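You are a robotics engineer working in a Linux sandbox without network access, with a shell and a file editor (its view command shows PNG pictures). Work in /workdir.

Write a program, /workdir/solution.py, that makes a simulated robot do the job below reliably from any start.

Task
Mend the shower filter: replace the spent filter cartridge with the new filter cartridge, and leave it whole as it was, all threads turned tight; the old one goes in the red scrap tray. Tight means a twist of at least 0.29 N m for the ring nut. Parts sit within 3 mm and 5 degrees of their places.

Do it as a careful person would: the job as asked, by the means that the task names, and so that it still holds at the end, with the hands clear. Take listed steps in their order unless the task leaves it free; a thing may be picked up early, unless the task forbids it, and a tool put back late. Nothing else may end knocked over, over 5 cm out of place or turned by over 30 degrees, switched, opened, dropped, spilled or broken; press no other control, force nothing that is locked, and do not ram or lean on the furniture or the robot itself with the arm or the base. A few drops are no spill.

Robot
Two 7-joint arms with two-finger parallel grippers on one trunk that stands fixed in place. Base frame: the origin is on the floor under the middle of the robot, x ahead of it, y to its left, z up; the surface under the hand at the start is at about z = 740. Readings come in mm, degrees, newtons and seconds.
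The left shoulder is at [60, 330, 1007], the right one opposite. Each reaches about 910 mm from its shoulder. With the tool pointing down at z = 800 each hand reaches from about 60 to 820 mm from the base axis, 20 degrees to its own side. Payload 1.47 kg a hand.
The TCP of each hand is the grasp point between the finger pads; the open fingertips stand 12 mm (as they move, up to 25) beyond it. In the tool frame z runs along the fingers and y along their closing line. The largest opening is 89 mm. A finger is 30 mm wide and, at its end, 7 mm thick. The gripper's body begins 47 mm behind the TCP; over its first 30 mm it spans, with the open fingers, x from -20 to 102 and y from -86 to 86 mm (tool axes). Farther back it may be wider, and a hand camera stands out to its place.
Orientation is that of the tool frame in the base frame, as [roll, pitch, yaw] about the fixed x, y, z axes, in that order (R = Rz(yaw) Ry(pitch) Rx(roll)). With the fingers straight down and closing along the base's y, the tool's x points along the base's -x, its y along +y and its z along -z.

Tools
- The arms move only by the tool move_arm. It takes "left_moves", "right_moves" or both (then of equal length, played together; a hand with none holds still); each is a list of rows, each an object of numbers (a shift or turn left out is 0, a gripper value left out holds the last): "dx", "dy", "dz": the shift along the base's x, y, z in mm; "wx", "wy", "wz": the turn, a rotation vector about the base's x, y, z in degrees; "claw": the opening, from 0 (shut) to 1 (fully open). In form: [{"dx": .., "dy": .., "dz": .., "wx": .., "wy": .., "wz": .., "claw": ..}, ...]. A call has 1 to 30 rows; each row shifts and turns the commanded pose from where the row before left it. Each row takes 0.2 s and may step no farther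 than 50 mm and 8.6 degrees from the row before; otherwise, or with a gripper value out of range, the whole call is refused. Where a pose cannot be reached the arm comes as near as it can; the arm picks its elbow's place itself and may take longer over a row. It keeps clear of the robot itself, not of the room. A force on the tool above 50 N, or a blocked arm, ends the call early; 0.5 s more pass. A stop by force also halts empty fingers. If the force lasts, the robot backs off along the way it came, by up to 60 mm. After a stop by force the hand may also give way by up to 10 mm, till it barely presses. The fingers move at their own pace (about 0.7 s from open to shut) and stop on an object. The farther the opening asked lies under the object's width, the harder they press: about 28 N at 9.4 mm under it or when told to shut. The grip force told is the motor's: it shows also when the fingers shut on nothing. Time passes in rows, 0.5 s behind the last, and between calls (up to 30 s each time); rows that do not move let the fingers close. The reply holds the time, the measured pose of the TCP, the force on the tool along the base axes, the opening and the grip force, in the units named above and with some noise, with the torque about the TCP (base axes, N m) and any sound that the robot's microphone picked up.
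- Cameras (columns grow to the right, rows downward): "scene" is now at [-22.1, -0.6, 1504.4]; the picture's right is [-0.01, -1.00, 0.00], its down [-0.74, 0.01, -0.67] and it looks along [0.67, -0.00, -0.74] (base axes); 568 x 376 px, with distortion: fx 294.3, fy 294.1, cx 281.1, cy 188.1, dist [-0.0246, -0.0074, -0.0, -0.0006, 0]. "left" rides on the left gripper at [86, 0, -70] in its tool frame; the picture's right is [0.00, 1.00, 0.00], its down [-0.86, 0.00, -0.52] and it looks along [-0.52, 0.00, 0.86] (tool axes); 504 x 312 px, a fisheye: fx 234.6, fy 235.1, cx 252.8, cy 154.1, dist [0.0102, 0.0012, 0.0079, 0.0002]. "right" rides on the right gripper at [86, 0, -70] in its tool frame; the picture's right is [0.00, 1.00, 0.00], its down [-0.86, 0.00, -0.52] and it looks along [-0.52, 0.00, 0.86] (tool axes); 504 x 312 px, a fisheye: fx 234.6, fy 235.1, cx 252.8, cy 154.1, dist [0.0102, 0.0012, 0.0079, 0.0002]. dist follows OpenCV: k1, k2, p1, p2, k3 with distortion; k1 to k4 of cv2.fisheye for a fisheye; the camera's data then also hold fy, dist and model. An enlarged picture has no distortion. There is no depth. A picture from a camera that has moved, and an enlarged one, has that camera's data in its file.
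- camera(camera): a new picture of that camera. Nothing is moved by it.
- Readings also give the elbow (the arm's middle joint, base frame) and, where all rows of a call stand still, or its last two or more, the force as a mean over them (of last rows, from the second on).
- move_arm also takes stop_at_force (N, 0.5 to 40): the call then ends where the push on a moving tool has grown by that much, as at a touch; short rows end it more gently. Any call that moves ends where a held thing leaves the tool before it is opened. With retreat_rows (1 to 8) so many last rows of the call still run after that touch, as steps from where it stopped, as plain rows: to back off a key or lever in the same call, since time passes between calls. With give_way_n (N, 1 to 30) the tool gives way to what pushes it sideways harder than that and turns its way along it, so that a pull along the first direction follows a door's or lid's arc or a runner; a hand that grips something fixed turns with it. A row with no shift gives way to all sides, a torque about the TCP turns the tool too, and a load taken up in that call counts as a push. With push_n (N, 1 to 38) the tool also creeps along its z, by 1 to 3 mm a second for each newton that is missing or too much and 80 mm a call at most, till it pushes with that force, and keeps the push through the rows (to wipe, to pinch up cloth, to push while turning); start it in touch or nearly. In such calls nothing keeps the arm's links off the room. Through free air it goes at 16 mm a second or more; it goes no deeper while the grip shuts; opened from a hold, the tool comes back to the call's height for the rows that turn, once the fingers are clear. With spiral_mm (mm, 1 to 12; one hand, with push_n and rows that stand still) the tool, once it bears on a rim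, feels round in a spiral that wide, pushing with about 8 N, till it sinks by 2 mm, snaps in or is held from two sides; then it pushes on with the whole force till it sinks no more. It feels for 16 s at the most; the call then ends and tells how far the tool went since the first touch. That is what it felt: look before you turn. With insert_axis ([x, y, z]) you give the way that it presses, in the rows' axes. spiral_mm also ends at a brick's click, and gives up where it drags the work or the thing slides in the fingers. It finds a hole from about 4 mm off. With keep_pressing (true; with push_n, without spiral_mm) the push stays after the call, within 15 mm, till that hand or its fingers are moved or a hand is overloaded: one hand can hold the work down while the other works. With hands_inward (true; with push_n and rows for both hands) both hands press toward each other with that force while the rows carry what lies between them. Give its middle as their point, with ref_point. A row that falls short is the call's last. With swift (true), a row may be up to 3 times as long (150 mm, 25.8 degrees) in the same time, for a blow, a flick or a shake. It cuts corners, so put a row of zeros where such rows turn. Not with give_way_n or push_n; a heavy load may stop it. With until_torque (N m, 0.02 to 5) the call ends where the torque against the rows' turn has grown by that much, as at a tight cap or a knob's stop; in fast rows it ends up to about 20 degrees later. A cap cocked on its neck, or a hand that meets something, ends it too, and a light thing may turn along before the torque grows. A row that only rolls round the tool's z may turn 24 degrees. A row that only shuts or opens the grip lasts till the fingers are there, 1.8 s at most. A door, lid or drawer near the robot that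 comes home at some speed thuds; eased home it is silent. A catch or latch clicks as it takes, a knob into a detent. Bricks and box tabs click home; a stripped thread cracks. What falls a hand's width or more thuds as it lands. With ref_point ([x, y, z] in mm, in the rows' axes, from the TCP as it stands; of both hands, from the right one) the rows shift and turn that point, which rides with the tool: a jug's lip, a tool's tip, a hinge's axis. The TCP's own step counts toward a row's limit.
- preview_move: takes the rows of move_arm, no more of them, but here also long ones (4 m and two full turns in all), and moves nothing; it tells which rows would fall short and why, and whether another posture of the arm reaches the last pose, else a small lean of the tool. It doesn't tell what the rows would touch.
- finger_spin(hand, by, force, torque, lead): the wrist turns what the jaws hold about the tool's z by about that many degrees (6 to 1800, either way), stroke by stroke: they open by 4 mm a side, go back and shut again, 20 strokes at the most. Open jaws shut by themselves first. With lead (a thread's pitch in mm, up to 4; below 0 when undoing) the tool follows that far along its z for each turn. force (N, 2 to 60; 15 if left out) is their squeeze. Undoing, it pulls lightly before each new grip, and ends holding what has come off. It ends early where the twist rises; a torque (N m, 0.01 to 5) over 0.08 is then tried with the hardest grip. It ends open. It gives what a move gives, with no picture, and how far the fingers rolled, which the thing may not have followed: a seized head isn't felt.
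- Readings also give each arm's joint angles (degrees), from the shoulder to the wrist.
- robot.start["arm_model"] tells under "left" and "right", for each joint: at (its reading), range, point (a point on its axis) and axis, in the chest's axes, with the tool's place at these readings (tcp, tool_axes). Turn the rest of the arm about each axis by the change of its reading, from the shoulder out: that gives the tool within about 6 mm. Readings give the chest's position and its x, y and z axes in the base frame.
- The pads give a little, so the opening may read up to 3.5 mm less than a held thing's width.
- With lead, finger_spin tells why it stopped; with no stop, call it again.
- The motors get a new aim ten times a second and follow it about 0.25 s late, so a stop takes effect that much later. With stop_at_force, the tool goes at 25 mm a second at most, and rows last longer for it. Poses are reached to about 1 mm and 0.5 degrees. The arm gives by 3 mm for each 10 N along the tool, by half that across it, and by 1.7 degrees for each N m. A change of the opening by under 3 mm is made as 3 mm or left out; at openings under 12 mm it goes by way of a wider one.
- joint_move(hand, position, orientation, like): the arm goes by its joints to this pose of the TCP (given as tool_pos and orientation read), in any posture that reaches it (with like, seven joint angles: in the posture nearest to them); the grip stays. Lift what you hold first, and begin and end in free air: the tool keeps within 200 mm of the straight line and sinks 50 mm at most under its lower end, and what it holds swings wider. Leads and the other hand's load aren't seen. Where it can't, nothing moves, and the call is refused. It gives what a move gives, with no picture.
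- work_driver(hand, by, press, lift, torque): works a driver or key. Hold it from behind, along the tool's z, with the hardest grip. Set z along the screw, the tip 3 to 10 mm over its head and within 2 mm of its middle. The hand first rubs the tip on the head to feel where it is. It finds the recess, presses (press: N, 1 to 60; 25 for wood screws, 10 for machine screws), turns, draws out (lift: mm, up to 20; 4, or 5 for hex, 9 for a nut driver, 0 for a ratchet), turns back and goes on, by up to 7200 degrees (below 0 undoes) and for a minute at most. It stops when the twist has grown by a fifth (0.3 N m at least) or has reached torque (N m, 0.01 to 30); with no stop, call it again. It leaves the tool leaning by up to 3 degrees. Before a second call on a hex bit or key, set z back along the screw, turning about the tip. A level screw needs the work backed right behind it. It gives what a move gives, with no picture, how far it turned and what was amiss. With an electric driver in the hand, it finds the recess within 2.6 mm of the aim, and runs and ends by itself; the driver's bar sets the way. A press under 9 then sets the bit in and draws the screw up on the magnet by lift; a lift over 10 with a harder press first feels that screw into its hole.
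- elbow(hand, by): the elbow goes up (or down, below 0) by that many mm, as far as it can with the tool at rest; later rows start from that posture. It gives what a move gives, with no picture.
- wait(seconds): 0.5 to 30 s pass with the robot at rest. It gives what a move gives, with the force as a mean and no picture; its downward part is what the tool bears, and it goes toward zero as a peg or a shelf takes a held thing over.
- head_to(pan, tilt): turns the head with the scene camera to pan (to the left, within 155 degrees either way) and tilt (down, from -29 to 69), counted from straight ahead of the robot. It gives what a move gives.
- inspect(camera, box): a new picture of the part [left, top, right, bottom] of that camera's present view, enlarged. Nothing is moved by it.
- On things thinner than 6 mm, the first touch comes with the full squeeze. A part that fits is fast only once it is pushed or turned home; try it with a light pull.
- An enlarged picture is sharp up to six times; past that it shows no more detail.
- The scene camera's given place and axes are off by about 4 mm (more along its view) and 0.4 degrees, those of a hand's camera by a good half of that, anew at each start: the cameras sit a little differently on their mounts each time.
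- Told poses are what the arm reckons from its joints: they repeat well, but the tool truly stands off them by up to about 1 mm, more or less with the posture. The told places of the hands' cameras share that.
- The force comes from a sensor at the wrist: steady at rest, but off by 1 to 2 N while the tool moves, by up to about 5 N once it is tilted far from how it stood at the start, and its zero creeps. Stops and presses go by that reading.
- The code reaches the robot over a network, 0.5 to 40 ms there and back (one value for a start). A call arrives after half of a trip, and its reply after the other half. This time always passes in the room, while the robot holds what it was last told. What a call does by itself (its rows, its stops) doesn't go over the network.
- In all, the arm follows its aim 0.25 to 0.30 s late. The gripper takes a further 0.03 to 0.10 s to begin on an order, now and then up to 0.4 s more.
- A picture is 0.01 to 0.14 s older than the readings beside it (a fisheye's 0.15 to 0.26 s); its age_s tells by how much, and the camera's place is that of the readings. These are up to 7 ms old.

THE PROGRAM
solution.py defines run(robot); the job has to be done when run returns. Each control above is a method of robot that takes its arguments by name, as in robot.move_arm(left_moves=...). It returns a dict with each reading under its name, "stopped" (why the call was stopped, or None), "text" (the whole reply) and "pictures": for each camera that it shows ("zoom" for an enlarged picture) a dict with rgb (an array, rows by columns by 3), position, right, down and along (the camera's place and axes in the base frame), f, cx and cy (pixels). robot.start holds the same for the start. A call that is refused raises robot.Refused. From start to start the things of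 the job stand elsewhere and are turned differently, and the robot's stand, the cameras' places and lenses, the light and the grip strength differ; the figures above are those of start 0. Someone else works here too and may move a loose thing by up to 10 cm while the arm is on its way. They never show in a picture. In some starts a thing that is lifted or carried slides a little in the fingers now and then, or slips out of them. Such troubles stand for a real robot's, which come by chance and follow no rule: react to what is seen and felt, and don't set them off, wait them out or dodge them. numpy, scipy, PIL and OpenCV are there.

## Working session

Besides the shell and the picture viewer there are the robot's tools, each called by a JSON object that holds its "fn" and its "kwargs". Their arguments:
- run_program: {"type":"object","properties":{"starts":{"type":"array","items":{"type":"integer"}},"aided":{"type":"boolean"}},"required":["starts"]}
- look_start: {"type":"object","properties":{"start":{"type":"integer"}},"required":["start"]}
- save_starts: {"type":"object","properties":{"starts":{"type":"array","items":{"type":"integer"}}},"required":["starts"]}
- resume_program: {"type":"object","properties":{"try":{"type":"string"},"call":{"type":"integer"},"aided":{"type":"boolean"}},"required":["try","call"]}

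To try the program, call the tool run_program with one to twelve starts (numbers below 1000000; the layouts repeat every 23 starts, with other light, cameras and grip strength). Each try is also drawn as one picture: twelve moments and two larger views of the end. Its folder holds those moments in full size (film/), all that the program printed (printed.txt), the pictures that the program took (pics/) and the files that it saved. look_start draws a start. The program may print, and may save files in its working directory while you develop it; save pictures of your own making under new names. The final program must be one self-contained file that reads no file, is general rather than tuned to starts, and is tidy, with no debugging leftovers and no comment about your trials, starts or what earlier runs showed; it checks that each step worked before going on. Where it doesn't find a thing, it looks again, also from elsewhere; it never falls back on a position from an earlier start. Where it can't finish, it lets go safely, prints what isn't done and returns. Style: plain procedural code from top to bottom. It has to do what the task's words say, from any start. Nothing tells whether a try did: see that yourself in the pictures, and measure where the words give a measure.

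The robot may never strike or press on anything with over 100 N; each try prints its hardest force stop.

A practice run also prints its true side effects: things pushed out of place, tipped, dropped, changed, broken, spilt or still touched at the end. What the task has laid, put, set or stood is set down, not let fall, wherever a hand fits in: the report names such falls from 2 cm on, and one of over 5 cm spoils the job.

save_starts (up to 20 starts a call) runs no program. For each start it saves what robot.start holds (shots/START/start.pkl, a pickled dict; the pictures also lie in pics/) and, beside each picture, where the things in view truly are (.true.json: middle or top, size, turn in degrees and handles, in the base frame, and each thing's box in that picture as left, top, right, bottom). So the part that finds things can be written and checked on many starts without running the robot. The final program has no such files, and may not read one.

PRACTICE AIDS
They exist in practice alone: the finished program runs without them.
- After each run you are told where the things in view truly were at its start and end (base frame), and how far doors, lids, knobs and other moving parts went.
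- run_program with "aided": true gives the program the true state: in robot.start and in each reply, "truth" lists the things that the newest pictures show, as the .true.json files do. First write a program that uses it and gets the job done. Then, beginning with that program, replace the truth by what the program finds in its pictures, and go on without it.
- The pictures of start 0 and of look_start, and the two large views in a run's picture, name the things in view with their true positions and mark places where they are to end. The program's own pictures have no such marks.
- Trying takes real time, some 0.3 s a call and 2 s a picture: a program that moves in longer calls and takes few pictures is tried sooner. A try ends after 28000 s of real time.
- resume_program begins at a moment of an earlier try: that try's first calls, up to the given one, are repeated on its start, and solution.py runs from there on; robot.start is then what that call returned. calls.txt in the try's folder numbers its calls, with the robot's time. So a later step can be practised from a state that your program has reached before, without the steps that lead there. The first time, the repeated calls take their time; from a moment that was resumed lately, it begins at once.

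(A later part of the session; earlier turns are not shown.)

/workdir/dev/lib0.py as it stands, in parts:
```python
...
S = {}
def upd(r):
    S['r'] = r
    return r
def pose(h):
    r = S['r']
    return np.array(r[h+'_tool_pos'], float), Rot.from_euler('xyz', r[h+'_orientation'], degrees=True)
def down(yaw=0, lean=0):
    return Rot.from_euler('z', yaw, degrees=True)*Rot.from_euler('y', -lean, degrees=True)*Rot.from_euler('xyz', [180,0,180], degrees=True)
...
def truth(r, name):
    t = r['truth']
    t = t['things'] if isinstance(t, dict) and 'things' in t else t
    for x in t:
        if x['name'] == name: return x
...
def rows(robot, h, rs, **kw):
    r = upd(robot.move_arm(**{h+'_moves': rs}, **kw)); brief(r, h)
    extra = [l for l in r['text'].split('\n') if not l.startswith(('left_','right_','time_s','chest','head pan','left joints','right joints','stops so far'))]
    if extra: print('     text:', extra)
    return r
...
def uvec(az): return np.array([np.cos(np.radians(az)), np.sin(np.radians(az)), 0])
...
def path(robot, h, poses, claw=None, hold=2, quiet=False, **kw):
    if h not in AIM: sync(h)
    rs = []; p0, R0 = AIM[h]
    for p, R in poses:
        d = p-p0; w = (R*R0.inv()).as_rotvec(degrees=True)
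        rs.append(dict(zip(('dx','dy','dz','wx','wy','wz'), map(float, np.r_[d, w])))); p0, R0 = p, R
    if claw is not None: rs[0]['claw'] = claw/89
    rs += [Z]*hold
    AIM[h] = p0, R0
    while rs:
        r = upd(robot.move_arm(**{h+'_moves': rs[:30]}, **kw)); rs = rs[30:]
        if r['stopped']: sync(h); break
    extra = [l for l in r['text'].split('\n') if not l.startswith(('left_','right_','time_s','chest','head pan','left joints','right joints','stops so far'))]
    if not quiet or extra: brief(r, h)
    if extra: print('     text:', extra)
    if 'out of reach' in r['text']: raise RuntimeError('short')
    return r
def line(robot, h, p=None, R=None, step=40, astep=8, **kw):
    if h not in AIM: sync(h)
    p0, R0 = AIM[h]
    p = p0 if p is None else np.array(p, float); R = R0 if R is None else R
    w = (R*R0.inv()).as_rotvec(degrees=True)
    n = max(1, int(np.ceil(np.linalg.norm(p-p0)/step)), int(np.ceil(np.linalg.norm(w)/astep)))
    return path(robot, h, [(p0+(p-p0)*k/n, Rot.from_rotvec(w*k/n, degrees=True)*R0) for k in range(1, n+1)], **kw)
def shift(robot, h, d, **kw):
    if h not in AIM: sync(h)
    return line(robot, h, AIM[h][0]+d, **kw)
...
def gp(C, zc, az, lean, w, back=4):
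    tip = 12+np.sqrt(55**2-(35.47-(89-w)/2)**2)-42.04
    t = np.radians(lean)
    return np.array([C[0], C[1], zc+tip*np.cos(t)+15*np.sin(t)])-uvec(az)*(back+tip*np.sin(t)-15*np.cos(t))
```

```bash
cd /workdir/runs/009_start12; grep -v "text: \[\"stopped" printed.txt | sed -E "s/ stopped None//; s/right //; s/; the commanded.*//; s/the force on the tool changed by as much as was asked//"  | cut -c1-170 | grep -vE "^([3-9]|1[0-9]|2[0-7]) \[" | head -66
```

```text
  t=253.1 [656.2, -108.1, 799.4] [179.9, 45.2, -105.1] F [-0.1, 0.8, 0.8] T [-0.16, 0.02, -0.02] w 57.2 28.3 stopped stopped in row 17 (right hand): 
     truth: [('ring nut', [658.0, -100.0, 793.0], -91.0, 0)]
  t=254.5 [656.2, -108.0, 801.7] [179.8, 45.2, -105.1] F [0.1, 0.8, 0.6] T [-0.17, 0.05, -0.01] w 57.2 27.7
     truth: [('ring nut', [658.0, -100.0, 795.0], -91.0, 0)]
  t=255.9 [656.5, -107.9, 799.6] [179.9, 45.2, -105.1] F [-0.3, 1.0, 3.5] T [-0.2, 0.05, -0.03] w 57.2 28.3
     truth: [('ring nut', [658.0, -100.0, 793.0], -91.0, 0)]
  t=258.6 [643.2, -155.9, 828.7] [179.9, 45.2, -105.1] F [0.0, 0.8, 0.7] T [-0.17, 0.04, -0.02] w 70.4 0.1
  t=260.2 [642.8, -155.9, 948.6] [179.9, 45.2, -105.1] F [0.0, 0.7, 0.8] T [-0.16, 0.05, -0.01] w 70.4 0.2
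  t=262.8 [589.1, -93.8, 921.2] [179.9, 45.2, 174.9] F [0.4, 1.1, 0.6] T [-0.11, 0.12, -0.11] w 70.4 0.0
[6.3, 9.9, 21.0, 124.8, -80.4, 25.1, -79.2]
  t=264.4 [609.7, -95.9, 830.0] [180.0, 45.1, 174.9] F [0.4, 0.9, 0.9] T [-0.09, 0.14, -0.09] w 70.4 0.0
  t=266.3 [649.4, -99.9, 810.5] [-180.0, 45.2, 174.9] F [0.3, 1.0, 0.6] T [-0.1, 0.11, -0.1] w 70.4 0.0
0 [25.7, 56.5, 18.0, 66.3, -57.5, 84.2, -51.7] [2.5, 3.0, 0.5] -0.07 None
     truth: [('ring nut', [658.0, -100.0, 793.0], -156.0, 0)]
1 [25.8, 56.2, 17.5, 66.7, -57.1, 83.7, -52.0] [1.2, 0.5, 0.3] -0.113 None
     truth: [('ring nut', [658.0, -100.0, 793.0], 139.0, 0)]
2 [26.0, 56.2, 17.1, 66.5, -56.7, 83.6, -52.5] [1.0, 1.2, 0.5] -0.123 None
     truth: [('ring nut', [658.0, -100.0, 792.0], 74.0, 0)]
     truth: [('ring nut', [658.0, -100.0, 791.0], 175.0, 0)]
     truth: [('ring nut', [658.0, -100.0, 790.0], 147.0, 0)]
     truth: [('ring nut', [658.0, -100.0, 789.0], 117.0, 0)]
     truth: [('ring nut', [658.0, -100.0, 787.0], 88.0, 0)]
28 [36.2, 56.0, -1.2, 65.7, -42.9, 78.6, -56.9] [-8.4, -6.4, 3.4] -0.108 None
29 [36.4, 56.3, -1.5, 65.1, -42.5, 79.0, -57.3] [-10.4, -7.7, 5.0] -0.083 None
30 [36.5, 56.2, -1.8, 65.3, -42.2, 78.7, -57.3] [-9.9, -8.3, 5.0] -0.04 None
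     truth: [('ring nut', [658.0, -100.0, 786.0], 59.0, 0)]
31 [36.7, 56.2, -2.0, 65.4, -42.1, 78.5, -57.4] [-10.1, -8.0, 4.0] -0.128 None
32 [36.8, 56.5, -2.2, 64.8, -41.8, 79.0, -58.0] [-10.9, -7.5, 3.8] -0.059 None
  t=571.4 [657.6, -99.0, 810.0] [-179.3, 45.4, 134.8] F [1.5, 0.9, 0.3] T [-0.07, 0.02, -0.34] w 56.8 28.1 stopped stopped in row 9 (right hand): the torque grew by the a
     text: ['stopped in row 9 (hand): the torque grew by the amount asked
33 [35.4, 41.5, -2.7, 92.6, -57.5, 53.4, -61.9] [1.5, 0.9, 0.3] -0.342 stopped in row 9 (hand): the torque grew by the amount asked
     truth: [('ring nut', [658.0, -100.0, 785.0], -102.0, 0)]
  t=572.6 [657.6, -99.0, 810.0] [-179.3, 45.3, 135.1] F [2.0, 1.6, 0.4] T [-0.04, 0.2, -0.36] w 56.8 27.2
-0.36159399999999997
  t=574.0 [657.5, -99.1, 810.0] [-179.3, 45.3, 135.6] F [0.9, 1.1, 0.4] T [-0.08, 0.11, -0.13] w 70.4 0.1
-0.13146100000000002
  t=575.9 [650.7, -95.4, 802.1] [-179.8, 45.0, 151.0] F [0.6, 1.1, 0.0] T [-0.11, 0.06, -0.12] w 70.4 0.0
  t=577.5 [651.3, -95.8, 803.3] [-179.8, 45.0, 150.9] F [0.0, 0.9, 2.1] T [-0.33, 0.33, -0.28] w 57.6 28.1
-0.2923010000000001
0.187 [-179.8, 45.1, 150.4] [0.33, 0.26, 2.84] [-0.04, 0.04, 0.19]
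0.149 [-179.8, 45.2, 149.8] [0.34, -0.11, 3.13] [-0.04, -0.09, 0.15]
0.138 [-179.8, 45.0, 149.3] [0.62, -0.18, 3.47] [-0.43, 0.28, 0.14]
0.321 [-179.8, 45.1, 148.4] [0.51, -0.47, 3.27] [-0.14, 0.08, 0.32]
0.231 [-179.8, 45.2, 148.1] [0.55, -0.59, 3.53] [-0.22, 0.28, 0.23]
0.384 [-179.8, 44.9, 147.1] [0.39, -0.85, 3.8] [-0.17, 0.21, 0.38]
0.444 [-179.8, 45.0, 146.5] [0.24, -0.84, 3.77] [-0.09, 0.03, 0.44]
0.396 [-179.7, 45.1, 146.0] [0.08, -0.94, 3.96] [-0.29, 0.23, 0.39]
0.402 [-179.7, 44.9, 145.2] [0.55, -0.71, 4.41] [-0.34, 0.25, 0.4]
0.533 [-179.6, 45.0, 144.8] [0.4, -0.82, 4.32] [-0.23, 0.17, 0.53]
     truth: [('ring nut', [658.0, -100.0, 785.0], -108.0, 0)]
  t=592.9 [651.8, -95.0, 803.5] [-179.6, 45.1, 144.8] F [1.0, 1.0, 0.3] T [-0.08, 0.12, -0.13] w 75.2 0.0
-0.14143800000000006
  t=594.3 [651.6, -96.0, 803.5] [179.9, 44.9, 150.6] F [0.9, 1.2, 0.4] T [-0.1, 0.11, -0.14] w 75.2 0.0
  t=596.5 [657.5, -99.2, 804.1] [179.9, 45.0, 150.6] F [0.5, 1.5, 0.4] T [-0.12, 0.1, -0.16] w 75.2 0.1 stopped stopped in row 9 (right hand): 
  t=598.1 [570.4, -49.1, 824.0] [179.9, 44.9, 150.6] F [0.9, 1.0, 0.5] T [-0.08, 0.13, -0.13] w 75.2 0.0
  t=599.4 [520.5, -49.7, 809.6] [-179.9, 59.7, 150.2] F [1.4, 1.5, 0.6] T [-0.07, 0.16, -0.23] w 75.2 0.1
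  t=602.3 [519.7, -49.9, 790.0] [-179.8, 59.5, 150.3] F [1.3, 1.3, 0.6] T [-0.06, 0.15, -0.22] w 75.2 0.2 stopped stopped in row 12 (right hand): 
  t=603.5 [519.8, -50.1, 820.3] [-179.8, 59.7, 150.2] F [1.2, 1.4, 0.7] T [-0.06, 0.15, -0.22] w 75.2 0.1
  t=604.8 [520.6, -49.7, 790.3] [-180.0, 48.2, 149.6] F [0.9, 1.2, 0.2] T [-0.1, 0.1, -0.16] w 75.2 0.0
  t=608.2 [520.3, -49.7, 768.1] [179.9, 48.1, 149.6] F [1.1, 1.1, 0.5] T [-0.08, 0.14, -0.16] w 75.2 0.1 stopped stopped in row 14 (right hand): 
  t=609.4 [520.1, -49.7, 798.1] [-180.0, 48.2, 149.7] F [1.1, 1.2, 0.4] T [-0.1, 0.13, -0.17] w 58.0 0.0
  t=610.7 [519.9, -50.4, 789.9] [179.9, 35.1, 150.1] F [0.6, 1.0, 0.4] T [-0.11, 0.09, -0.09] w 58.0 0.0
  t=614.2 [520.1, -49.6, 766.6] [179.9, 35.2, 150.1] F [0.8, 1.1, 0.8] T [-0.12, 0.1, -0.09] w 58.0 0.0 stopped stopped in row 15 (right hand): 
  t=615.3 [519.6, -49.8, 796.3] [180.0, 35.2, 150.1] F [0.7, 0.9, 0.2] T [-0.1, 0.09, -0.08] w 58.0 0.2
```

```bash
cd /workdir; cat > dev/e6.py <<'EOF'
def run(robot):
    upd(robot.start); N = 'new filter cartridge'
    r = robot.camera(camera='scene')
    t = truth(robot.start, N) or truth(r, N)
    P = np.array(t['centre'])
    h = 'right' if P[1] < 30 else 'left'; s = 1 if h == 'right' else -1
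    o = 'left' if h == 'right' else 'right'
    line(robot, o, [350, s*400, 1050], down(), quiet=True)
    def see(tag):
        r = robot.camera(camera=h); t = truth(r, N) or truth(robot.camera(camera='scene'), N)
        p, R = pose(h)
        print(tag, 't=%.1f'%r['time_s'], t['centre'], t['tilt'], t['size'], 'rel', np.round(R.inv().apply(t['centre']-p),1), 'w', S['r'][h+'_gripper_width'])
        return np.array(t['centre']), t['tilt']
    lean = 35
    for k in range(3):
        az = np.degrees(np.arctan2(P[1]+s*330, P[0]-60)) - s*22
        R = down(az, lean); u = uvec(az)
        for j in range(3):
            G = gp(P, 780, az, lean, 32, 6)
            line(robot, h, G+[0,0,140], R, claw=60, quiet=True)
            Q, tilt = see('hover')
            if np.linalg.norm(Q-P) < 3: break
            P = Q
        line(robot, h, G, step=15, quiet=True)
        see('at')
        shift(robot, h, [0,0,0], claw=15, quiet=True)
        see('shut')
        shift(robot, h, [0,0,125], step=15, quiet=True)
        Q, tilt = see('up')
        for D in ([500, -s*30], [600, -s*250], [520, -s*(100+40*k)]):
            if S['r'][h+'_gripper_width'] < 25: break
            az = np.degrees(np.arctan2(D[1]+s*330, D[0]-60)) - s*35
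            line(robot, h, gp(D, 905, az, lean, 32, 6), down(az, lean), step=20, quiet=True)
            Q, tilt = see('carry')
        if S['r'][h+'_gripper_width'] < 25:
            robot.wait(seconds=3); see('lost'); return
        shift(robot, h, [0,0,-100], step=20, quiet=True)
        shift(robot, h, [0,0,-30], step=2, stop_at_force=3, quiet=True)
        see('down')
        shift(robot, h, [0,0,0], claw=60, quiet=True)
        shift(robot, h, [0,0,140], quiet=True)
        P, tilt = see('left')
        if tilt > 20: return
EOF
cat dev/lib0.py dev/e6.py > solution.py
```

```text
(no output)
```

{"fn": "run_program", "kwargs": {"starts": [0,1,3,5,6,10,11,13,14,15,16,20], "aided": true}}

```text
start 0: the program crashed; ended at 5 s after 4 calls; force stops 0; side effects: none; picture: runs/010_start0/film.png
truly, at the start (base frame, mm): new filter cartridge middle [541.0, -120.0, 776.0], turned -98.0 degrees; strainer ring middle [658.0, -100.0, 862.0], turned -90.0 degrees; clear filter dome middle [658.0, -100.0, 832.0], turned -90.0 degrees; ring nut middle [658.0, -100.0, 785.0], turned -90.0 degrees; spent filter cartridge middle [658.0, -100.0, 829.0], turned -90.0 degrees; scrap top [698.0, 160.0, 744.0], turned -90.0 degrees
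truly, at the end (base frame, mm): new filter cartridge middle [541.0, -120.0, 776.0], turned -98.0 degrees; strainer ring middle [658.0, -100.0, 862.0], turned -90.0 degrees; clear filter dome middle [658.0, -100.0, 832.0], turned -90.0 degrees; ring nut middle [658.0, -100.0, 785.0], turned -90.0 degrees; spent filter cartridge middle [658.0, -100.0, 829.0], turned -90.0 degrees; scrap top [698.0, 160.0, 744.0], turned -90.0 degrees; red scrap tray middle [698.0, 160.0, 752.0], turned -90.0 degrees; shower filter leaflet middle [913.0, -137.0, 873.0], turned -79.0 degrees
Traceback (most recent call last):
  File "solution.py", line 143, in run
    Q, tilt = see('hover')
              ~~~^^^^^^^^^
  File "solution.py", line 134, in see
    print(tag, 't=%.1f'%r['time_s'], t['centre'], t['tilt'], t['size'], 'rel', np.round(R.inv().apply(t['centre']-p),1), 'w', S['r'][h+'_gripper_width'])
                        ~^^^^^^^^^^
KeyError: 'time_s'

start 1: the program crashed; ended at 5 s after 4 calls; force stops 0; side effects: none; picture: runs/010_start1/film.png
truly, at the start (base frame, mm): new filter cartridge middle [584.0, -243.0, 776.0], turned -133.0 degrees; strainer ring middle [658.0, -50.0, 862.0], turned -90.0 degrees; clear filter dome middle [658.0, -50.0, 832.0], turned -90.0 degrees; ring nut middle [658.0, -50.0, 785.0], turned -90.0 degrees; spent filter cartridge middle [658.0, -50.0, 829.0], turned -90.0 degrees; scrap top [698.0, 210.0, 744.0], turned -90.0 degrees
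truly, at the end (base frame, mm): new filter cartridge middle [584.0, -243.0, 776.0], turned -133.0 degrees; strainer ring middle [658.0, -50.0, 862.0], turned -90.0 degrees; clear filter dome middle [658.0, -50.0, 832.0], turned -90.0 degrees; ring nut middle [658.0, -50.0, 785.0], turned -90.0 degrees; spent filter cartridge middle [658.0, -50.0, 829.0], turned -90.0 degrees; scrap top [698.0, 210.0, 744.0], turned -90.0 degrees; shower filter leaflet middle [905.0, -143.0, 873.0], turned -98.0 degrees
Traceback (most recent call last):
  File "solution.py", line 143, in run
    Q, tilt = see('hover')
              ~~~^^^^^^^^^
  File "solution.py", line 134, in see
    print(tag, 't=%.1f'%r['time_s'], t['centre'], t['tilt'], t['size'], 'rel', np.round(R.inv().apply(t['centre']-p),1), 'w', S['r'][h+'_gripper_width'])
                        ~^^^^^^^^^^
KeyError: 'time_s'

start 3: the program crashed; ended at 6 s after 4 calls; force stops 0; side effects: none; picture: runs/010_start3/film.png
truly, at the start (base frame, mm): new filter cartridge middle [694.0, -258.0, 776.0], turned -10.0 degrees; strainer ring middle [658.0, -100.0, 862.0], turned -90.0 degrees; clear filter dome middle [658.0, -100.0, 832.0], turned -90.0 degrees; ring nut middle [658.0, -100.0, 785.0], turned -90.0 degrees; spent filter cartridge middle [658.0, -100.0, 829.0], turned -90.0 degrees; scrap top [698.0, 160.0, 744.0], turned -90.0 degrees
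truly, at the end (base frame, mm): new filter cartridge middle [694.0, -258.0, 776.0], turned -10.0 degrees; strainer ring middle [658.0, -100.0, 862.0], turned -90.0 degrees; clear filter dome middle [658.0, -100.0, 832.0], turned -90.0 degrees; ring nut middle [658.0, -100.0, 785.0], turned -90.0 degrees; spent filter cartridge middle [658.0, -100.0, 829.0], turned -90.0 degrees; scrap top [698.0, 160.0, 744.0], turned -90.0 degrees; shower filter leaflet middle [924.0, -87.0, 873.0], turned -96.0 degrees
Traceback (most recent call last):
  File "solution.py", line 143, in run
    Q, tilt = see('hover')
              ~~~^^^^^^^^^
  File "solution.py", line 134, in see
    print(tag, 't=%.1f'%r['time_s'], t['centre'], t['tilt'], t['size'], 'rel', np.round(R.inv().apply(t['centre']-p),1), 'w', S['r'][h+'_gripper_width'])
                        ~^^^^^^^^^^
KeyError: 'time_s'

start 5: the program crashed; ended at 5 s after 4 calls; force stops 0; side effects: none; picture: runs/010_start5/film.png
truly, at the start (base frame, mm): new filter cartridge middle [619.0, -207.0, 776.0], turned -156.0 degrees; strainer ring middle [658.0, 0.0, 862.0], turned -90.0 degrees; clear filter dome middle [658.0, 0.0, 832.0], turned -90.0 degrees; ring nut middle [658.0, 0.0, 785.0], turned -90.0 degrees; spent filter cartridge middle [658.0, 0.0, 829.0], turned -90.0 degrees; scrap top [698.0, 260.0, 744.0], turned -90.0 degrees; red scrap tray middle [698.0, 260.0, 752.0], turned -90.0 degrees
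truly, at the end (base frame, mm): new filter cartridge middle [619.0, -207.0, 776.0], turned -156.0 degrees; strainer ring middle [658.0, 0.0, 862.0], turned -90.0 degrees; clear filter dome middle [658.0, 0.0, 832.0], turned -90.0 degrees; ring nut middle [658.0, 0.0, 785.0], turned -90.0 degrees; spent filter cartridge middle [658.0, 0.0, 829.0], turned -90.0 degrees; scrap top [698.0, 260.0, 744.0], turned -90.0 degrees; shower filter leaflet middle [827.0, -54.0, 873.0], turned -84.0 degrees
Traceback (most recent call last):
  File "solution.py", line 143, in run
    Q, tilt = see('hover')
              ~~~^^^^^^^^^
  File "solution.py", line 134, in see
    print(tag, 't=%.1f'%r['time_s'], t['centre'], t['tilt'], t['size'], 'rel', np.round(R.inv().apply(t['centre']-p),1), 'w', S['r'][h+'_gripper_width'])
                        ~^^^^^^^^^^
KeyError: 'time_s'

start 6: the program crashed; ended at 4 s after 4 calls; force stops 0; side effects: none; picture: runs/010_start6/film.png
truly, at the start (base frame, mm): new filter cartridge middle [548.0, -92.0, 776.0], turned 82.0 degrees; strainer ring middle [658.0, 100.0, 862.0], turned -90.0 degrees; clear filter dome middle [658.0, 100.0, 832.0], turned -90.0 degrees; ring nut middle [658.0, 100.0, 785.0], turned -90.0 degrees; spent filter cartridge middle [658.0, 100.0, 829.0], turned -90.0 degrees; scrap top [698.0, 360.0, 744.0], turned -90.0 degrees
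truly, at the end (base frame, mm): new filter cartridge middle [548.0, -92.0, 776.0], turned 82.0 degrees; strainer ring middle [658.0, 100.0, 862.0], turned -90.0 degrees; clear filter dome middle [658.0, 100.0, 832.0], turned -90.0 degrees; ring nut middle [658.0, 100.0, 785.0], turned -90.0 degrees; spent filter cartridge middle [658.0, 100.0, 829.0], turned -90.0 degrees; scrap top [698.0, 360.0, 744.0], turned -90.0 degrees; shower filter leaflet middle [894.0, 161.0, 873.0], turned -97.0 degrees
Traceback (most recent call last):
  File "solution.py", line 143, in run
    Q, tilt = see('hover')
              ~~~^^^^^^^^^
  File "solution.py", line 134, in see
    print(tag, 't=%.1f'%r['time_s'], t['centre'], t['tilt'], t['size'], 'rel', np.round(R.inv().apply(t['centre']-p),1), 'w', S['r'][h+'_gripper_width'])
                        ~^^^^^^^^^^
KeyError: 'time_s'

start 10: the program crashed; ended at 5 s after 4 calls; force stops 0; side effects: none; picture: runs/010_start10/film.png
truly, at the start (base frame, mm): new filter cartridge middle [587.0, -195.0, 776.0], turned 10.0 degrees; strainer ring middle [658.0, -100.0, 862.0], turned -90.0 degrees; clear filter dome middle [658.0, -100.0, 832.0], turned -90.0 degrees; ring nut middle [658.0, -100.0, 785.0], turned -90.0 degrees; spent filter cartridge middle [658.0, -100.0, 829.0], turned -90.0 degrees; scrap top [698.0, 160.0, 744.0], turned -90.0 degrees
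truly, at the end (base frame, mm): new filter cartridge middle [587.0, -195.0, 776.0], turned 10.0 degrees; strainer ring middle [658.0, -100.0, 862.0], turned -90.0 degrees; clear filter dome middle [658.0, -100.0, 832.0], turned -90.0 degrees; ring nut middle [658.0, -100.0, 785.0], turned -90.0 degrees; spent filter cartridge middle [658.0, -100.0, 829.0], turned -90.0 degrees; scrap top [698.0, 160.0, 744.0], turned -90.0 degrees; shower filter leaflet middle [899.0, -81.0, 873.0], turned -86.0 degrees; red scrap tray middle [698.0, 160.0, 752.0], turned -90.0 degrees
Traceback (most recent call last):
  File "solution.py", line 143, in run
    Q, tilt = see('hover')
              ~~~^^^^^^^^^
  File "solution.py", line 134, in see
    print(tag, 't=%.1f'%r['time_s'], t['centre'], t['tilt'], t['size'], 'rel', np.round(R.inv().apply(t['centre']-p),1), 'w', S['r'][h+'_gripper_width'])
                        ~^^^^^^^^^^
KeyError: 'time_s'

start 11: the program crashed; ended at 5 s after 4 calls; force stops 0; side effects: none; picture: runs/010_start11/film.png
truly, at the start (base frame, mm): new filter cartridge middle [560.0, 57.0, 776.0], turned 28.0 degrees; strainer ring middle [658.0, 100.0, 862.0], turned -90.0 degrees; clear filter dome middle [658.0, 100.0, 832.0], turned -90.0 degrees; ring nut middle [658.0, 100.0, 785.0], turned -90.0 degrees; spent filter cartridge middle [658.0, 100.0, 829.0], turned -90.0 degrees; scrap top [698.0, 360.0, 744.0], turned -90.0 degrees
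truly, at the end (base frame, mm): new filter cartridge middle [560.0, 57.0, 776.0], turned 28.0 degrees; strainer ring middle [658.0, 100.0, 862.0], turned -90.0 degrees; clear filter dome middle [658.0, 100.0, 832.0], turned -90.0 degrees; ring nut middle [658.0, 100.0, 785.0], turned -90.0 degrees; spent filter cartridge middle [658.0, 100.0, 829.0], turned -90.0 degrees; scrap top [698.0, 360.0, 744.0], turned -90.0 degrees; shower filter leaflet middle [901.0, -2.0, 873.0], turned -80.0 degrees; red scrap tray middle [698.0, 360.0, 752.0], turned -90.0 degrees
Traceback (most recent call last):
  File "solution.py", line 143, in run
    Q, tilt = see('hover')
              ~~~^^^^^^^^^
  File "solution.py", line 134, in see
    print(tag, 't=%.1f'%r['time_s'], t['centre'], t['tilt'], t['size'], 'rel', np.round(R.inv().apply(t['centre']-p),1), 'w', S['r'][h+'_gripper_width'])
                        ~^^^^^^^^^^
KeyError: 'time_s'

start 13: the program crashed; ended at 5 s after 4 calls; force stops 0; side effects: none; picture: runs/010_start13/film.png
truly, at the start (base frame, mm): new filter cartridge middle [623.0, -231.0, 776.0], turned 154.0 degrees; strainer ring middle [658.0, 0.0, 862.0], turned -90.0 degrees; clear filter dome middle [658.0, 0.0, 832.0], turned -90.0 degrees; ring nut middle [658.0, 0.0, 785.0], turned -90.0 degrees; spent filter cartridge middle [658.0, 0.0, 829.0], turned -90.0 degrees; scrap top [698.0, 260.0, 744.0], turned -90.0 degrees
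truly, at the end (base frame, mm): new filter cartridge middle [623.0, -231.0, 776.0], turned 154.0 degrees; strainer ring middle [658.0, 0.0, 862.0], turned -90.0 degrees; clear filter dome middle [658.0, 0.0, 832.0], turned -90.0 degrees; ring nut middle [658.0, 0.0, 785.0], turned -90.0 degrees; spent filter cartridge middle [658.0, 0.0, 829.0], turned -90.0 degrees; scrap top [698.0, 260.0, 744.0], turned -90.0 degrees; shower filter leaflet middle [931.0, 73.0, 873.0], turned -84.0 degrees
Traceback (most recent call last):
  File "solution.py", line 143, in run
    Q, tilt = see('hover')
              ~~~^^^^^^^^^
  File "solution.py", line 134, in see
    print(tag, 't=%.1f'%r['time_s'], t['centre'], t['tilt'], t['size'], 'rel', np.round(R.inv().apply(t['centre']-p),1), 'w', S['r'][h+'_gripper_width'])
                        ~^^^^^^^^^^
KeyError: 'time_s'

start 14: the program crashed; ended at 5 s after 4 calls; force stops 0; side effects: none; picture: runs/010_start14/film.png
truly, at the start (base frame, mm): new filter cartridge middle [571.0, -159.0, 776.0], turned 0.0 degrees; strainer ring middle [708.0, -150.0, 862.0], turned -90.0 degrees; clear filter dome middle [708.0, -150.0, 832.0], turned -90.0 degrees; ring nut middle [708.0, -150.0, 785.0], turned -90.0 degrees; spent filter cartridge middle [708.0, -150.0, 829.0], turned -90.0 degrees; scrap top [748.0, 110.0, 744.0], turned -90.0 degrees
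truly, at the end (base frame, mm): new filter cartridge middle [571.0, -159.0, 776.0], turned 0.0 degrees; strainer ring middle [708.0, -150.0, 862.0], turned -90.0 degrees; clear filter dome middle [708.0, -150.0, 832.0], turned -90.0 degrees; ring nut middle [708.0, -150.0, 785.0], turned -90.0 degrees; spent filter cartridge middle [708.0, -150.0, 829.0], turned -90.0 degrees; scrap top [748.0, 110.0, 744.0], turned -90.0 degrees; shower filter leaflet middle [912.0, -251.0, 873.0], turned -93.0 degrees; red scrap tray middle [748.0, 110.0, 752.0], turned -90.0 degrees
Traceback (most recent call last):
  File "solution.py", line 143, in run
    Q, tilt = see('hover')
              ~~~^^^^^^^^^
  File "solution.py", line 134, in see
    print(tag, 't=%.1f'%r['time_s'], t['centre'], t['tilt'], t['size'], 'rel', np.round(R.inv().apply(t['centre']-p),1), 'w', S['r'][h+'_gripper_width'])
                        ~^^^^^^^^^^
KeyError: 'time_s'

start 15: the program crashed; ended at 5 s after 4 calls; force stops 0; side effects: none; picture: runs/010_start15/film.png
truly, at the start (base frame, mm): new filter cartridge middle [537.0, 53.0, 776.0], turned -108.0 degrees; strainer ring middle [658.0, 0.0, 862.0], turned -90.0 degrees; clear filter dome middle [658.0, 0.0, 832.0], turned -90.0 degrees; ring nut middle [658.0, 0.0, 785.0], turned -90.0 degrees; spent filter cartridge middle [658.0, 0.0, 829.0], turned -90.0 degrees; scrap top [698.0, 260.0, 744.0], turned -90.0 degrees
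truly, at the end (base frame, mm): new filter cartridge middle [537.0, 53.0, 776.0], turned -108.0 degrees; strainer ring middle [658.0, 0.0, 862.0], turned -90.0 degrees; clear filter dome middle [658.0, 0.0, 832.0], turned -90.0 degrees; ring nut middle [658.0, 0.0, 785.0], turned -90.0 degrees; spent filter cartridge middle [658.0, 0.0, 829.0], turned -90.0 degrees; scrap top [698.0, 260.0, 744.0], turned -90.0 degrees; red scrap tray middle [698.0, 260.0, 752.0], turned -90.0 degrees; shower filter leaflet middle [943.0, -48.0, 873.0], turned -99.0 degrees
Traceback (most recent call last):
  File "solution.py", line 143, in run
    Q, tilt = see('hover')
              ~~~^^^^^^^^^
  File "solution.py", line 134, in see
    print(tag, 't=%.1f'%r['time_s'], t['centre'], t['tilt'], t['size'], 'rel', np.round(R.inv().apply(t['centre']-p),1), 'w', S['r'][h+'_gripper_width'])
                        ~^^^^^^^^^^
KeyError: 'time_s'

start 16: the program crashed; ended at 5 s after 4 calls; force stops 0; side effects: none; picture: runs/010_start16/film.png
truly, at the start (base frame, mm): new filter cartridge middle [625.0, -160.0, 776.0], turned 124.0 degrees; strainer ring middle [658.0, 0.0, 862.0], turned -90.0 degrees; clear filter dome middle [658.0, 0.0, 832.0], turned -90.0 degrees; ring nut middle [658.0, 0.0, 785.0], turned -90.0 degrees; spent filter cartridge middle [658.0, 0.0, 829.0], turned -90.0 degrees; scrap top [698.0, 260.0, 744.0], turned -90.0 degrees
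truly, at the end (base frame, mm): new filter cartridge middle [625.0, -160.0, 776.0], turned 124.0 degrees; strainer ring middle [658.0, 0.0, 862.0], turned -90.0 degrees; clear filter dome middle [658.0, 0.0, 832.0], turned -90.0 degrees; ring nut middle [658.0, 0.0, 785.0], turned -90.0 degrees; spent filter cartridge middle [658.0, 0.0, 829.0], turned -90.0 degrees; scrap top [698.0, 260.0, 744.0], turned -90.0 degrees; shower filter leaflet middle [901.0, 101.0, 873.0], turned -95.0 degrees
Traceback (most recent call last):
  File "solution.py", line 143, in run
    Q, tilt = see('hover')
              ~~~^^^^^^^^^
  File "solution.py", line 134, in see
    print(tag, 't=%.1f'%r['time_s'], t['centre'], t['tilt'], t['size'], 'rel', np.round(R.inv().apply(t['centre']-p),1), 'w', S['r'][h+'_gripper_width'])
                        ~^^^^^^^^^^
KeyError: 'time_s'

start 20: the program crashed; ended at 5 s after 4 calls; force stops 0; side effects: none; picture: runs/010_start20/film.png
truly, at the start (base frame, mm): new filter cartridge middle [602.0, -205.0, 776.0], turned -46.0 degrees; strainer ring middle [658.0, -100.0, 862.0], turned -90.0 degrees; clear filter dome middle [658.0, -100.0, 832.0], turned -90.0 degrees; ring nut middle [658.0, -100.0, 785.0], turned -90.0 degrees; spent filter cartridge middle [658.0, -100.0, 829.0], turned -90.0 degrees; scrap top [698.0, 160.0, 744.0], turned -90.0 degrees
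truly, at the end (base frame, mm): new filter cartridge middle [602.0, -205.0, 776.0], turned -46.0 degrees; strainer ring middle [658.0, -100.0, 862.0], turned -90.0 degrees; clear filter dome middle [658.0, -100.0, 832.0], turned -90.0 degrees; ring nut middle [658.0, -100.0, 785.0], turned -90.0 degrees; spent filter cartridge middle [658.0, -100.0, 829.0], turned -90.0 degrees; scrap top [698.0, 160.0, 744.0], turned -90.0 degrees; shower filter leaflet middle [896.0, -125.0, 873.0], turned -84.0 degrees; red scrap tray middle [698.0, 160.0, 752.0], turned -90.0 degrees
Traceback (most recent call last):
  File "solution.py", line 143, in run
    Q, tilt = see('hover')
              ~~~^^^^^^^^^
  File "solution.py", line 134, in see
    print(tag, 't=%.1f'%r['time_s'], t['centre'], t['tilt'], t['size'], 'rel', np.round(R.inv().apply(t['centre']-p),1), 'w', S['r'][h+'_gripper_width'])
                        ~^^^^^^^^^^
KeyError: 'time_s'
```

```bash
cd /workdir; sed -i "s/'t=%.1f'%r\['time_s'\], t\['centre'\]/'t=%.1f'%S['r']['time_s'], t['centre']/" dev/e6.py; sed -i "s/if not quiet or extra: brief/if not quiet: brief/; s/    if extra: print('     text:', extra)/    if extra and 'as was asked' not in extra[0]: print('     text:', extra)/" dev/lib0.py; cat >> dev/e6.py <<'EOF'
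_run = run
def run(robot):
    import sys, traceback
    out = sys.stdout; sys.stdout = open('log.txt', 'w')
    try: _run(robot)
    except Exception: traceback.print_exc(file=sys.stdout); print('EXC', file=out)
    sys.stdout.close(); sys.stdout = out
EOF
cat dev/lib0.py dev/e6.py > solution.py
```

```text
(no output)
```

{"fn": "run_program", "kwargs": {"starts": [0], "aided": true}}

```text
start 0: the program ran to its end; ended at 78 s after 62 calls; force stops 0; side effects: none; picture: runs/011_start0/film.png
truly, at the start (base frame, mm): new filter cartridge middle [541.0, -120.0, 776.0], turned -98.0 degrees; strainer ring middle [658.0, -100.0, 862.0], turned -90.0 degrees; clear filter dome middle [658.0, -100.0, 832.0], turned -90.0 degrees; ring nut middle [658.0, -100.0, 785.0], turned -90.0 degrees; spent filter cartridge middle [658.0, -100.0, 829.0], turned -90.0 degrees; scrap top [698.0, 160.0, 744.0], turned -90.0 degrees
truly, at the end (base frame, mm): new filter cartridge middle [521.0, -180.0, 776.0], turned -143.0 degrees; strainer ring middle [658.0, -100.0, 862.0], turned -90.0 degrees; clear filter dome middle [658.0, -100.0, 832.0], turned -90.0 degrees; ring nut middle [658.0, -100.0, 785.0], turned -90.0 degrees; spent filter cartridge middle [658.0, -100.0, 829.0], turned -90.0 degrees; scrap top [698.0, 160.0, 744.0], turned -90.0 degrees; shower filter leaflet middle [913.0, -137.0, 873.0], turned -79.0 degrees; red scrap tray middle [698.0, 160.0, 752.0], turned -90.0 degrees
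```

```bash
cd /workdir; cat runs/011_start0/log.txt | cut -c1-150
```

```text
hover t=4.9 [541.0, -120.0, 776.0] 0 [32.0, 32.0, 72.0] rel [ 91.9  -0.2 146.2] w 60.2
at t=7.8 [541.0, -120.0, 776.0] 0 [32.0, 32.0, 72.0] rel [12.  -0.3 31.5] w 60.2
shut t=9.3 [541.0, -120.0, 776.0] 1 [32.0, 32.0, 72.0] rel [12.  -0.3 31.6] w 31.7
up t=12.1 [541.0, -120.0, 901.0] 1 [32.0, 32.0, 72.0] rel [11.6 -0.1 31.8] w 31.7
carry t=14.0 [500.0, -30.0, 901.0] 0 [32.0, 32.0, 72.0] rel [12.   0.1 31.3] w 31.7
carry t=17.4 [600.0, -251.0, 901.0] 1 [32.0, 32.0, 72.0] rel [11.6 -0.1 31.6] w 31.7
carry t=20.1 [519.0, -100.0, 901.0] 1 [32.0, 32.0, 72.0] rel [12.1 -0.  31.5] w 31.7
down t=25.6 [520.0, -100.0, 776.0] 0 [32.0, 32.0, 72.0] rel [12.2 -0.  31.5] w 31.7
left t=28.6 [520.0, -100.0, 776.0] 0 [32.0, 32.0, 72.0] rel [ 92.3  -0.4 145.9] w 60.5
hover t=30.0 [520.0, -100.0, 776.0] 0 [32.0, 32.0, 72.0] rel [ 92.5   1.6 146.3] w 60.5
at t=32.9 [520.0, -100.0, 776.0] 0 [32.0, 32.0, 72.0] rel [11.7  0.8 30.8] w 60.5
shut t=34.5 [520.0, -101.0, 776.0] 0 [32.0, 32.0, 72.0] rel [11.6 -0.3 30.9] w 32.0
up t=37.2 [520.0, -100.0, 902.0] 0 [32.0, 32.0, 72.0] rel [11.3  0.1 30.8] w 32.0
carry t=38.9 [500.0, -30.0, 901.0] 0 [32.0, 32.0, 72.0] rel [11.6  0.5 31.3] w 32.0
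carry t=42.3 [600.0, -251.0, 901.0] 0 [32.0, 32.0, 72.0] rel [11.7  0.6 31. ] w 32.0
carry t=44.6 [520.0, -141.0, 902.0] 0 [32.0, 32.0, 72.0] rel [11.2 -0.1 31.1] w 32.0
down t=50.1 [520.0, -140.0, 776.0] 0 [32.0, 32.0, 72.0] rel [11.7  0.1 30.8] w 32.0
left t=53.2 [520.0, -140.0, 776.0] 0 [32.0, 32.0, 72.0] rel [ 91.2   1.1 146.3] w 59.5
hover t=54.5 [520.0, -140.0, 776.0] 0 [32.0, 32.0, 72.0] rel [ 92.9   1.4 146.1] w 59.5
at t=57.4 [520.0, -140.0, 776.0] 0 [32.0, 32.0, 72.0] rel [12.4  0.5 31.1] w 59.5
shut t=59.0 [520.0, -140.0, 776.0] 0 [32.0, 32.0, 72.0] rel [12.4  0.5 31.2] w 31.7
up t=61.7 [520.0, -140.0, 901.0] 0 [32.0, 32.0, 72.0] rel [12.3  0.5 31.4] w 31.7
carry t=63.9 [500.0, -30.0, 901.0] 0 [32.0, 32.0, 72.0] rel [12.3  0.3 31.3] w 31.7
carry t=67.2 [600.0, -251.0, 902.0] 0 [32.0, 32.0, 72.0] rel [11.6 -0.3 30.7] w 31.7
carry t=69.3 [520.0, -180.0, 901.0] 0 [32.0, 32.0, 72.0] rel [12.1  0.5 31.1] w 31.7
down t=74.8 [521.0, -180.0, 776.0] 0 [32.0, 32.0, 72.0] rel [12.2 -0.  31.1] w 31.7
left t=77.8 [521.0, -180.0, 776.0] 0 [32.0, 32.0, 72.0] rel [ 92.   -0.2 146.3] w 60.5
```

{"fn": "run_program", "kwargs": {"starts": [1,3,5,6,10,11,13,14,15,16], "aided": true}}

```text
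start 1: the program ran to its end; ended at 81 s after 62 calls; force stops 0; side effects: none; picture: runs/012_start1/film.png
truly, at the start (base frame, mm): new filter cartridge middle [584.0, -243.0, 776.0], turned -133.0 degrees; strainer ring middle [658.0, -50.0, 862.0], turned -90.0 degrees; clear filter dome middle [658.0, -50.0, 832.0], turned -90.0 degrees; ring nut middle [658.0, -50.0, 785.0], turned -90.0 degrees; spent filter cartridge middle [658.0, -50.0, 829.0], turned -90.0 degrees; scrap top [698.0, 210.0, 744.0], turned -90.0 degrees
truly, at the end (base frame, mm): new filter cartridge middle [521.0, -181.0, 776.0], turned -164.0 degrees; strainer ring middle [658.0, -50.0, 862.0], turned -90.0 degrees; clear filter dome middle [658.0, -50.0, 832.0], turned -90.0 degrees; ring nut middle [658.0, -50.0, 785.0], turned -90.0 degrees; spent filter cartridge middle [658.0, -50.0, 829.0], turned -90.0 degrees; scrap top [698.0, 210.0, 744.0], turned -90.0 degrees; shower filter leaflet middle [905.0, -143.0, 873.0], turned -98.0 degrees

start 3: the program ran to its end; ended at 82 s after 62 calls; force stops 0; side effects: none; picture: runs/012_start3/film.png
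truly, at the start (base frame, mm): new filter cartridge middle [694.0, -258.0, 776.0], turned -10.0 degrees; strainer ring middle [658.0, -100.0, 862.0], turned -90.0 degrees; clear filter dome middle [658.0, -100.0, 832.0], turned -90.0 degrees; ring nut middle [658.0, -100.0, 785.0], turned -90.0 degrees; spent filter cartridge middle [658.0, -100.0, 829.0], turned -90.0 degrees; scrap top [698.0, 160.0, 744.0], turned -90.0 degrees
truly, at the end (base frame, mm): new filter cartridge middle [520.0, -181.0, 776.0], turned -37.0 degrees; strainer ring middle [658.0, -100.0, 862.0], turned -90.0 degrees; clear filter dome middle [658.0, -100.0, 832.0], turned -90.0 degrees; ring nut middle [658.0, -100.0, 785.0], turned -90.0 degrees; spent filter cartridge middle [658.0, -100.0, 829.0], turned -90.0 degrees; scrap top [698.0, 160.0, 744.0], turned -90.0 degrees; shower filter leaflet middle [924.0, -87.0, 873.0], turned -96.0 degrees; red scrap tray middle [698.0, 160.0, 752.0], turned -90.0 degrees

start 5: the program ran to its end; ended at 17 s after 14 calls; force stops 0; side effects: none; picture: runs/012_start5/film.png
truly, at the start (base frame, mm): new filter cartridge middle [619.0, -207.0, 776.0], turned -156.0 degrees; strainer ring middle [658.0, 0.0, 862.0], turned -90.0 degrees; clear filter dome middle [658.0, 0.0, 832.0], turned -90.0 degrees; ring nut middle [658.0, 0.0, 785.0], turned -90.0 degrees; spent filter cartridge middle [658.0, 0.0, 829.0], turned -90.0 degrees; scrap top [698.0, 260.0, 744.0], turned -90.0 degrees; red scrap tray middle [698.0, 260.0, 752.0], turned -90.0 degrees
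truly, at the end (base frame, mm): new filter cartridge middle [604.0, -111.0, 756.0], turned 174.0 degrees; strainer ring middle [658.0, 0.0, 862.0], turned -90.0 degrees; clear filter dome middle [658.0, 0.0, 832.0], turned -90.0 degrees; ring nut middle [658.0, 0.0, 785.0], turned -90.0 degrees; spent filter cartridge middle [658.0, 0.0, 829.0], turned -90.0 degrees; scrap top [698.0, 260.0, 744.0], turned -90.0 degrees; shower filter leaflet middle [827.0, -54.0, 873.0], turned -84.0 degrees

start 6: the program ran to its end; ended at 19 s after 16 calls; force stops 0; side effects: none; picture: runs/012_start6/film.png
truly, at the start (base frame, mm): new filter cartridge middle [548.0, -92.0, 776.0], turned 82.0 degrees; strainer ring middle [658.0, 100.0, 862.0], turned -90.0 degrees; clear filter dome middle [658.0, 100.0, 832.0], turned -90.0 degrees; ring nut middle [658.0, 100.0, 785.0], turned -90.0 degrees; spent filter cartridge middle [658.0, 100.0, 829.0], turned -90.0 degrees; scrap top [698.0, 360.0, 744.0], turned -90.0 degrees
truly, at the end (base frame, mm): new filter cartridge middle [561.0, -80.0, 756.0], turned -1.0 degrees; strainer ring middle [658.0, 100.0, 862.0], turned -90.0 degrees; clear filter dome middle [658.0, 100.0, 832.0], turned -90.0 degrees; ring nut middle [658.0, 100.0, 785.0], turned -90.0 degrees; spent filter cartridge middle [658.0, 100.0, 829.0], turned -90.0 degrees; scrap top [698.0, 360.0, 744.0], turned -90.0 degrees

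start 10: the program ran to its end; ended at 81 s after 62 calls; force stops 0; side effects: none; picture: runs/012_start10/film.png
truly, at the start (base frame, mm): new filter cartridge middle [587.0, -195.0, 776.0], turned 10.0 degrees; strainer ring middle [658.0, -100.0, 862.0], turned -90.0 degrees; clear filter dome middle [658.0, -100.0, 832.0], turned -90.0 degrees; ring nut middle [658.0, -100.0, 785.0], turned -90.0 degrees; spent filter cartridge middle [658.0, -100.0, 829.0], turned -90.0 degrees; scrap top [698.0, 160.0, 744.0], turned -90.0 degrees
truly, at the end (base frame, mm): new filter cartridge middle [521.0, -180.0, 776.0], turned -26.0 degrees; strainer ring middle [658.0, -100.0, 862.0], turned -90.0 degrees; clear filter dome middle [658.0, -100.0, 832.0], turned -90.0 degrees; ring nut middle [658.0, -100.0, 785.0], turned -90.0 degrees; spent filter cartridge middle [658.0, -100.0, 829.0], turned -90.0 degrees; scrap top [698.0, 160.0, 744.0], turned -90.0 degrees; shower filter leaflet middle [899.0, -81.0, 873.0], turned -86.0 degrees; red scrap tray middle [698.0, 160.0, 752.0], turned -90.0 degrees

start 11: the program ran to its end; ended at 79 s after 62 calls; force stops 0; side effects: none; picture: runs/012_start11/film.png
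truly, at the start (base frame, mm): new filter cartridge middle [560.0, 57.0, 776.0], turned 28.0 degrees; strainer ring middle [658.0, 100.0, 862.0], turned -90.0 degrees; clear filter dome middle [658.0, 100.0, 832.0], turned -90.0 degrees; ring nut middle [658.0, 100.0, 785.0], turned -90.0 degrees; spent filter cartridge middle [658.0, 100.0, 829.0], turned -90.0 degrees; scrap top [698.0, 360.0, 744.0], turned -90.0 degrees
truly, at the end (base frame, mm): new filter cartridge middle [521.0, 181.0, 776.0], turned 76.0 degrees; strainer ring middle [658.0, 100.0, 862.0], turned -90.0 degrees; clear filter dome middle [658.0, 100.0, 832.0], turned -90.0 degrees; ring nut middle [658.0, 100.0, 785.0], turned -90.0 degrees; spent filter cartridge middle [658.0, 100.0, 829.0], turned -90.0 degrees; scrap top [698.0, 360.0, 744.0], turned -90.0 degrees; red scrap tray middle [698.0, 360.0, 752.0], turned -90.0 degrees; shower filter leaflet middle [901.0, -2.0, 873.0], turned -80.0 degrees

start 13: the program ran to its end; ended at 21 s after 16 calls; force stops 0; side effects: none; picture: runs/012_start13/film.png
truly, at the start (base frame, mm): new filter cartridge middle [623.0, -231.0, 776.0], turned 154.0 degrees; strainer ring middle [658.0, 0.0, 862.0], turned -90.0 degrees; clear filter dome middle [658.0, 0.0, 832.0], turned -90.0 degrees; ring nut middle [658.0, 0.0, 785.0], turned -90.0 degrees; spent filter cartridge middle [658.0, 0.0, 829.0], turned -90.0 degrees; scrap top [698.0, 260.0, 744.0], turned -90.0 degrees
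truly, at the end (base frame, mm): new filter cartridge middle [545.0, -113.0, 756.0], turned -162.0 degrees; strainer ring middle [658.0, 0.0, 862.0], turned -90.0 degrees; clear filter dome middle [658.0, 0.0, 832.0], turned -90.0 degrees; ring nut middle [658.0, 0.0, 785.0], turned -90.0 degrees; spent filter cartridge middle [658.0, 0.0, 829.0], turned -90.0 degrees; scrap top [698.0, 260.0, 744.0], turned -90.0 degrees

start 14: the program ran to its end; ended at 80 s after 62 calls; force stops 0; side effects: none; picture: runs/012_start14/film.png
truly, at the start (base frame, mm): new filter cartridge middle [571.0, -159.0, 776.0], turned 0.0 degrees; strainer ring middle [708.0, -150.0, 862.0], turned -90.0 degrees; clear filter dome middle [708.0, -150.0, 832.0], turned -90.0 degrees; ring nut middle [708.0, -150.0, 785.0], turned -90.0 degrees; spent filter cartridge middle [708.0, -150.0, 829.0], turned -90.0 degrees; scrap top [748.0, 110.0, 744.0], turned -90.0 degrees
truly, at the end (base frame, mm): new filter cartridge middle [521.0, -181.0, 776.0], turned -39.0 degrees; strainer ring middle [708.0, -150.0, 862.0], turned -90.0 degrees; clear filter dome middle [708.0, -150.0, 832.0], turned -90.0 degrees; ring nut middle [708.0, -150.0, 785.0], turned -90.0 degrees; spent filter cartridge middle [708.0, -150.0, 829.0], turned -90.0 degrees; scrap top [748.0, 110.0, 744.0], turned -90.0 degrees; shower filter leaflet middle [912.0, -251.0, 873.0], turned -93.0 degrees; red scrap tray middle [748.0, 110.0, 752.0], turned -90.0 degrees

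start 15: the program ran to its end; ended at 79 s after 62 calls; force stops 0; side effects: none; picture: runs/012_start15/film.png
truly, at the start (base frame, mm): new filter cartridge middle [537.0, 53.0, 776.0], turned -108.0 degrees; strainer ring middle [658.0, 0.0, 862.0], turned -90.0 degrees; clear filter dome middle [658.0, 0.0, 832.0], turned -90.0 degrees; ring nut middle [658.0, 0.0, 785.0], turned -90.0 degrees; spent filter cartridge middle [658.0, 0.0, 829.0], turned -90.0 degrees; scrap top [698.0, 260.0, 744.0], turned -90.0 degrees
truly, at the end (base frame, mm): new filter cartridge middle [520.0, 180.0, 776.0], turned -58.0 degrees; strainer ring middle [658.0, 0.0, 862.0], turned -90.0 degrees; clear filter dome middle [658.0, 0.0, 832.0], turned -90.0 degrees; ring nut middle [658.0, 0.0, 785.0], turned -90.0 degrees; spent filter cartridge middle [658.0, 0.0, 829.0], turned -90.0 degrees; scrap top [698.0, 260.0, 744.0], turned -90.0 degrees; red scrap tray middle [698.0, 260.0, 752.0], turned -90.0 degrees

start 16: the program ran to its end; ended at 20 s after 16 calls; force stops 0; side effects: none; picture: runs/012_start16/film.png
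truly, at the start (base frame, mm): new filter cartridge middle [625.0, -160.0, 776.0], turned 124.0 degrees; strainer ring middle [658.0, 0.0, 862.0], turned -90.0 degrees; clear filter dome middle [658.0, 0.0, 832.0], turned -90.0 degrees; ring nut middle [658.0, 0.0, 785.0], turned -90.0 degrees; spent filter cartridge middle [658.0, 0.0, 829.0], turned -90.0 degrees; scrap top [698.0, 260.0, 744.0], turned -90.0 degrees
truly, at the end (base frame, mm): new filter cartridge middle [470.0, -78.0, 756.0], turned 176.0 degrees; strainer ring middle [658.0, 0.0, 862.0], turned -90.0 degrees; clear filter dome middle [658.0, 0.0, 832.0], turned -90.0 degrees; ring nut middle [658.0, 0.0, 785.0], turned -90.0 degrees; spent filter cartridge middle [658.0, 0.0, 829.0], turned -90.0 degrees; scrap top [698.0, 260.0, 744.0], turned -90.0 degrees; shower filter leaflet middle [901.0, 101.0, 873.0], turned -95.0 degrees; red scrap tray middle [698.0, 260.0, 752.0], turned -90.0 degrees
```

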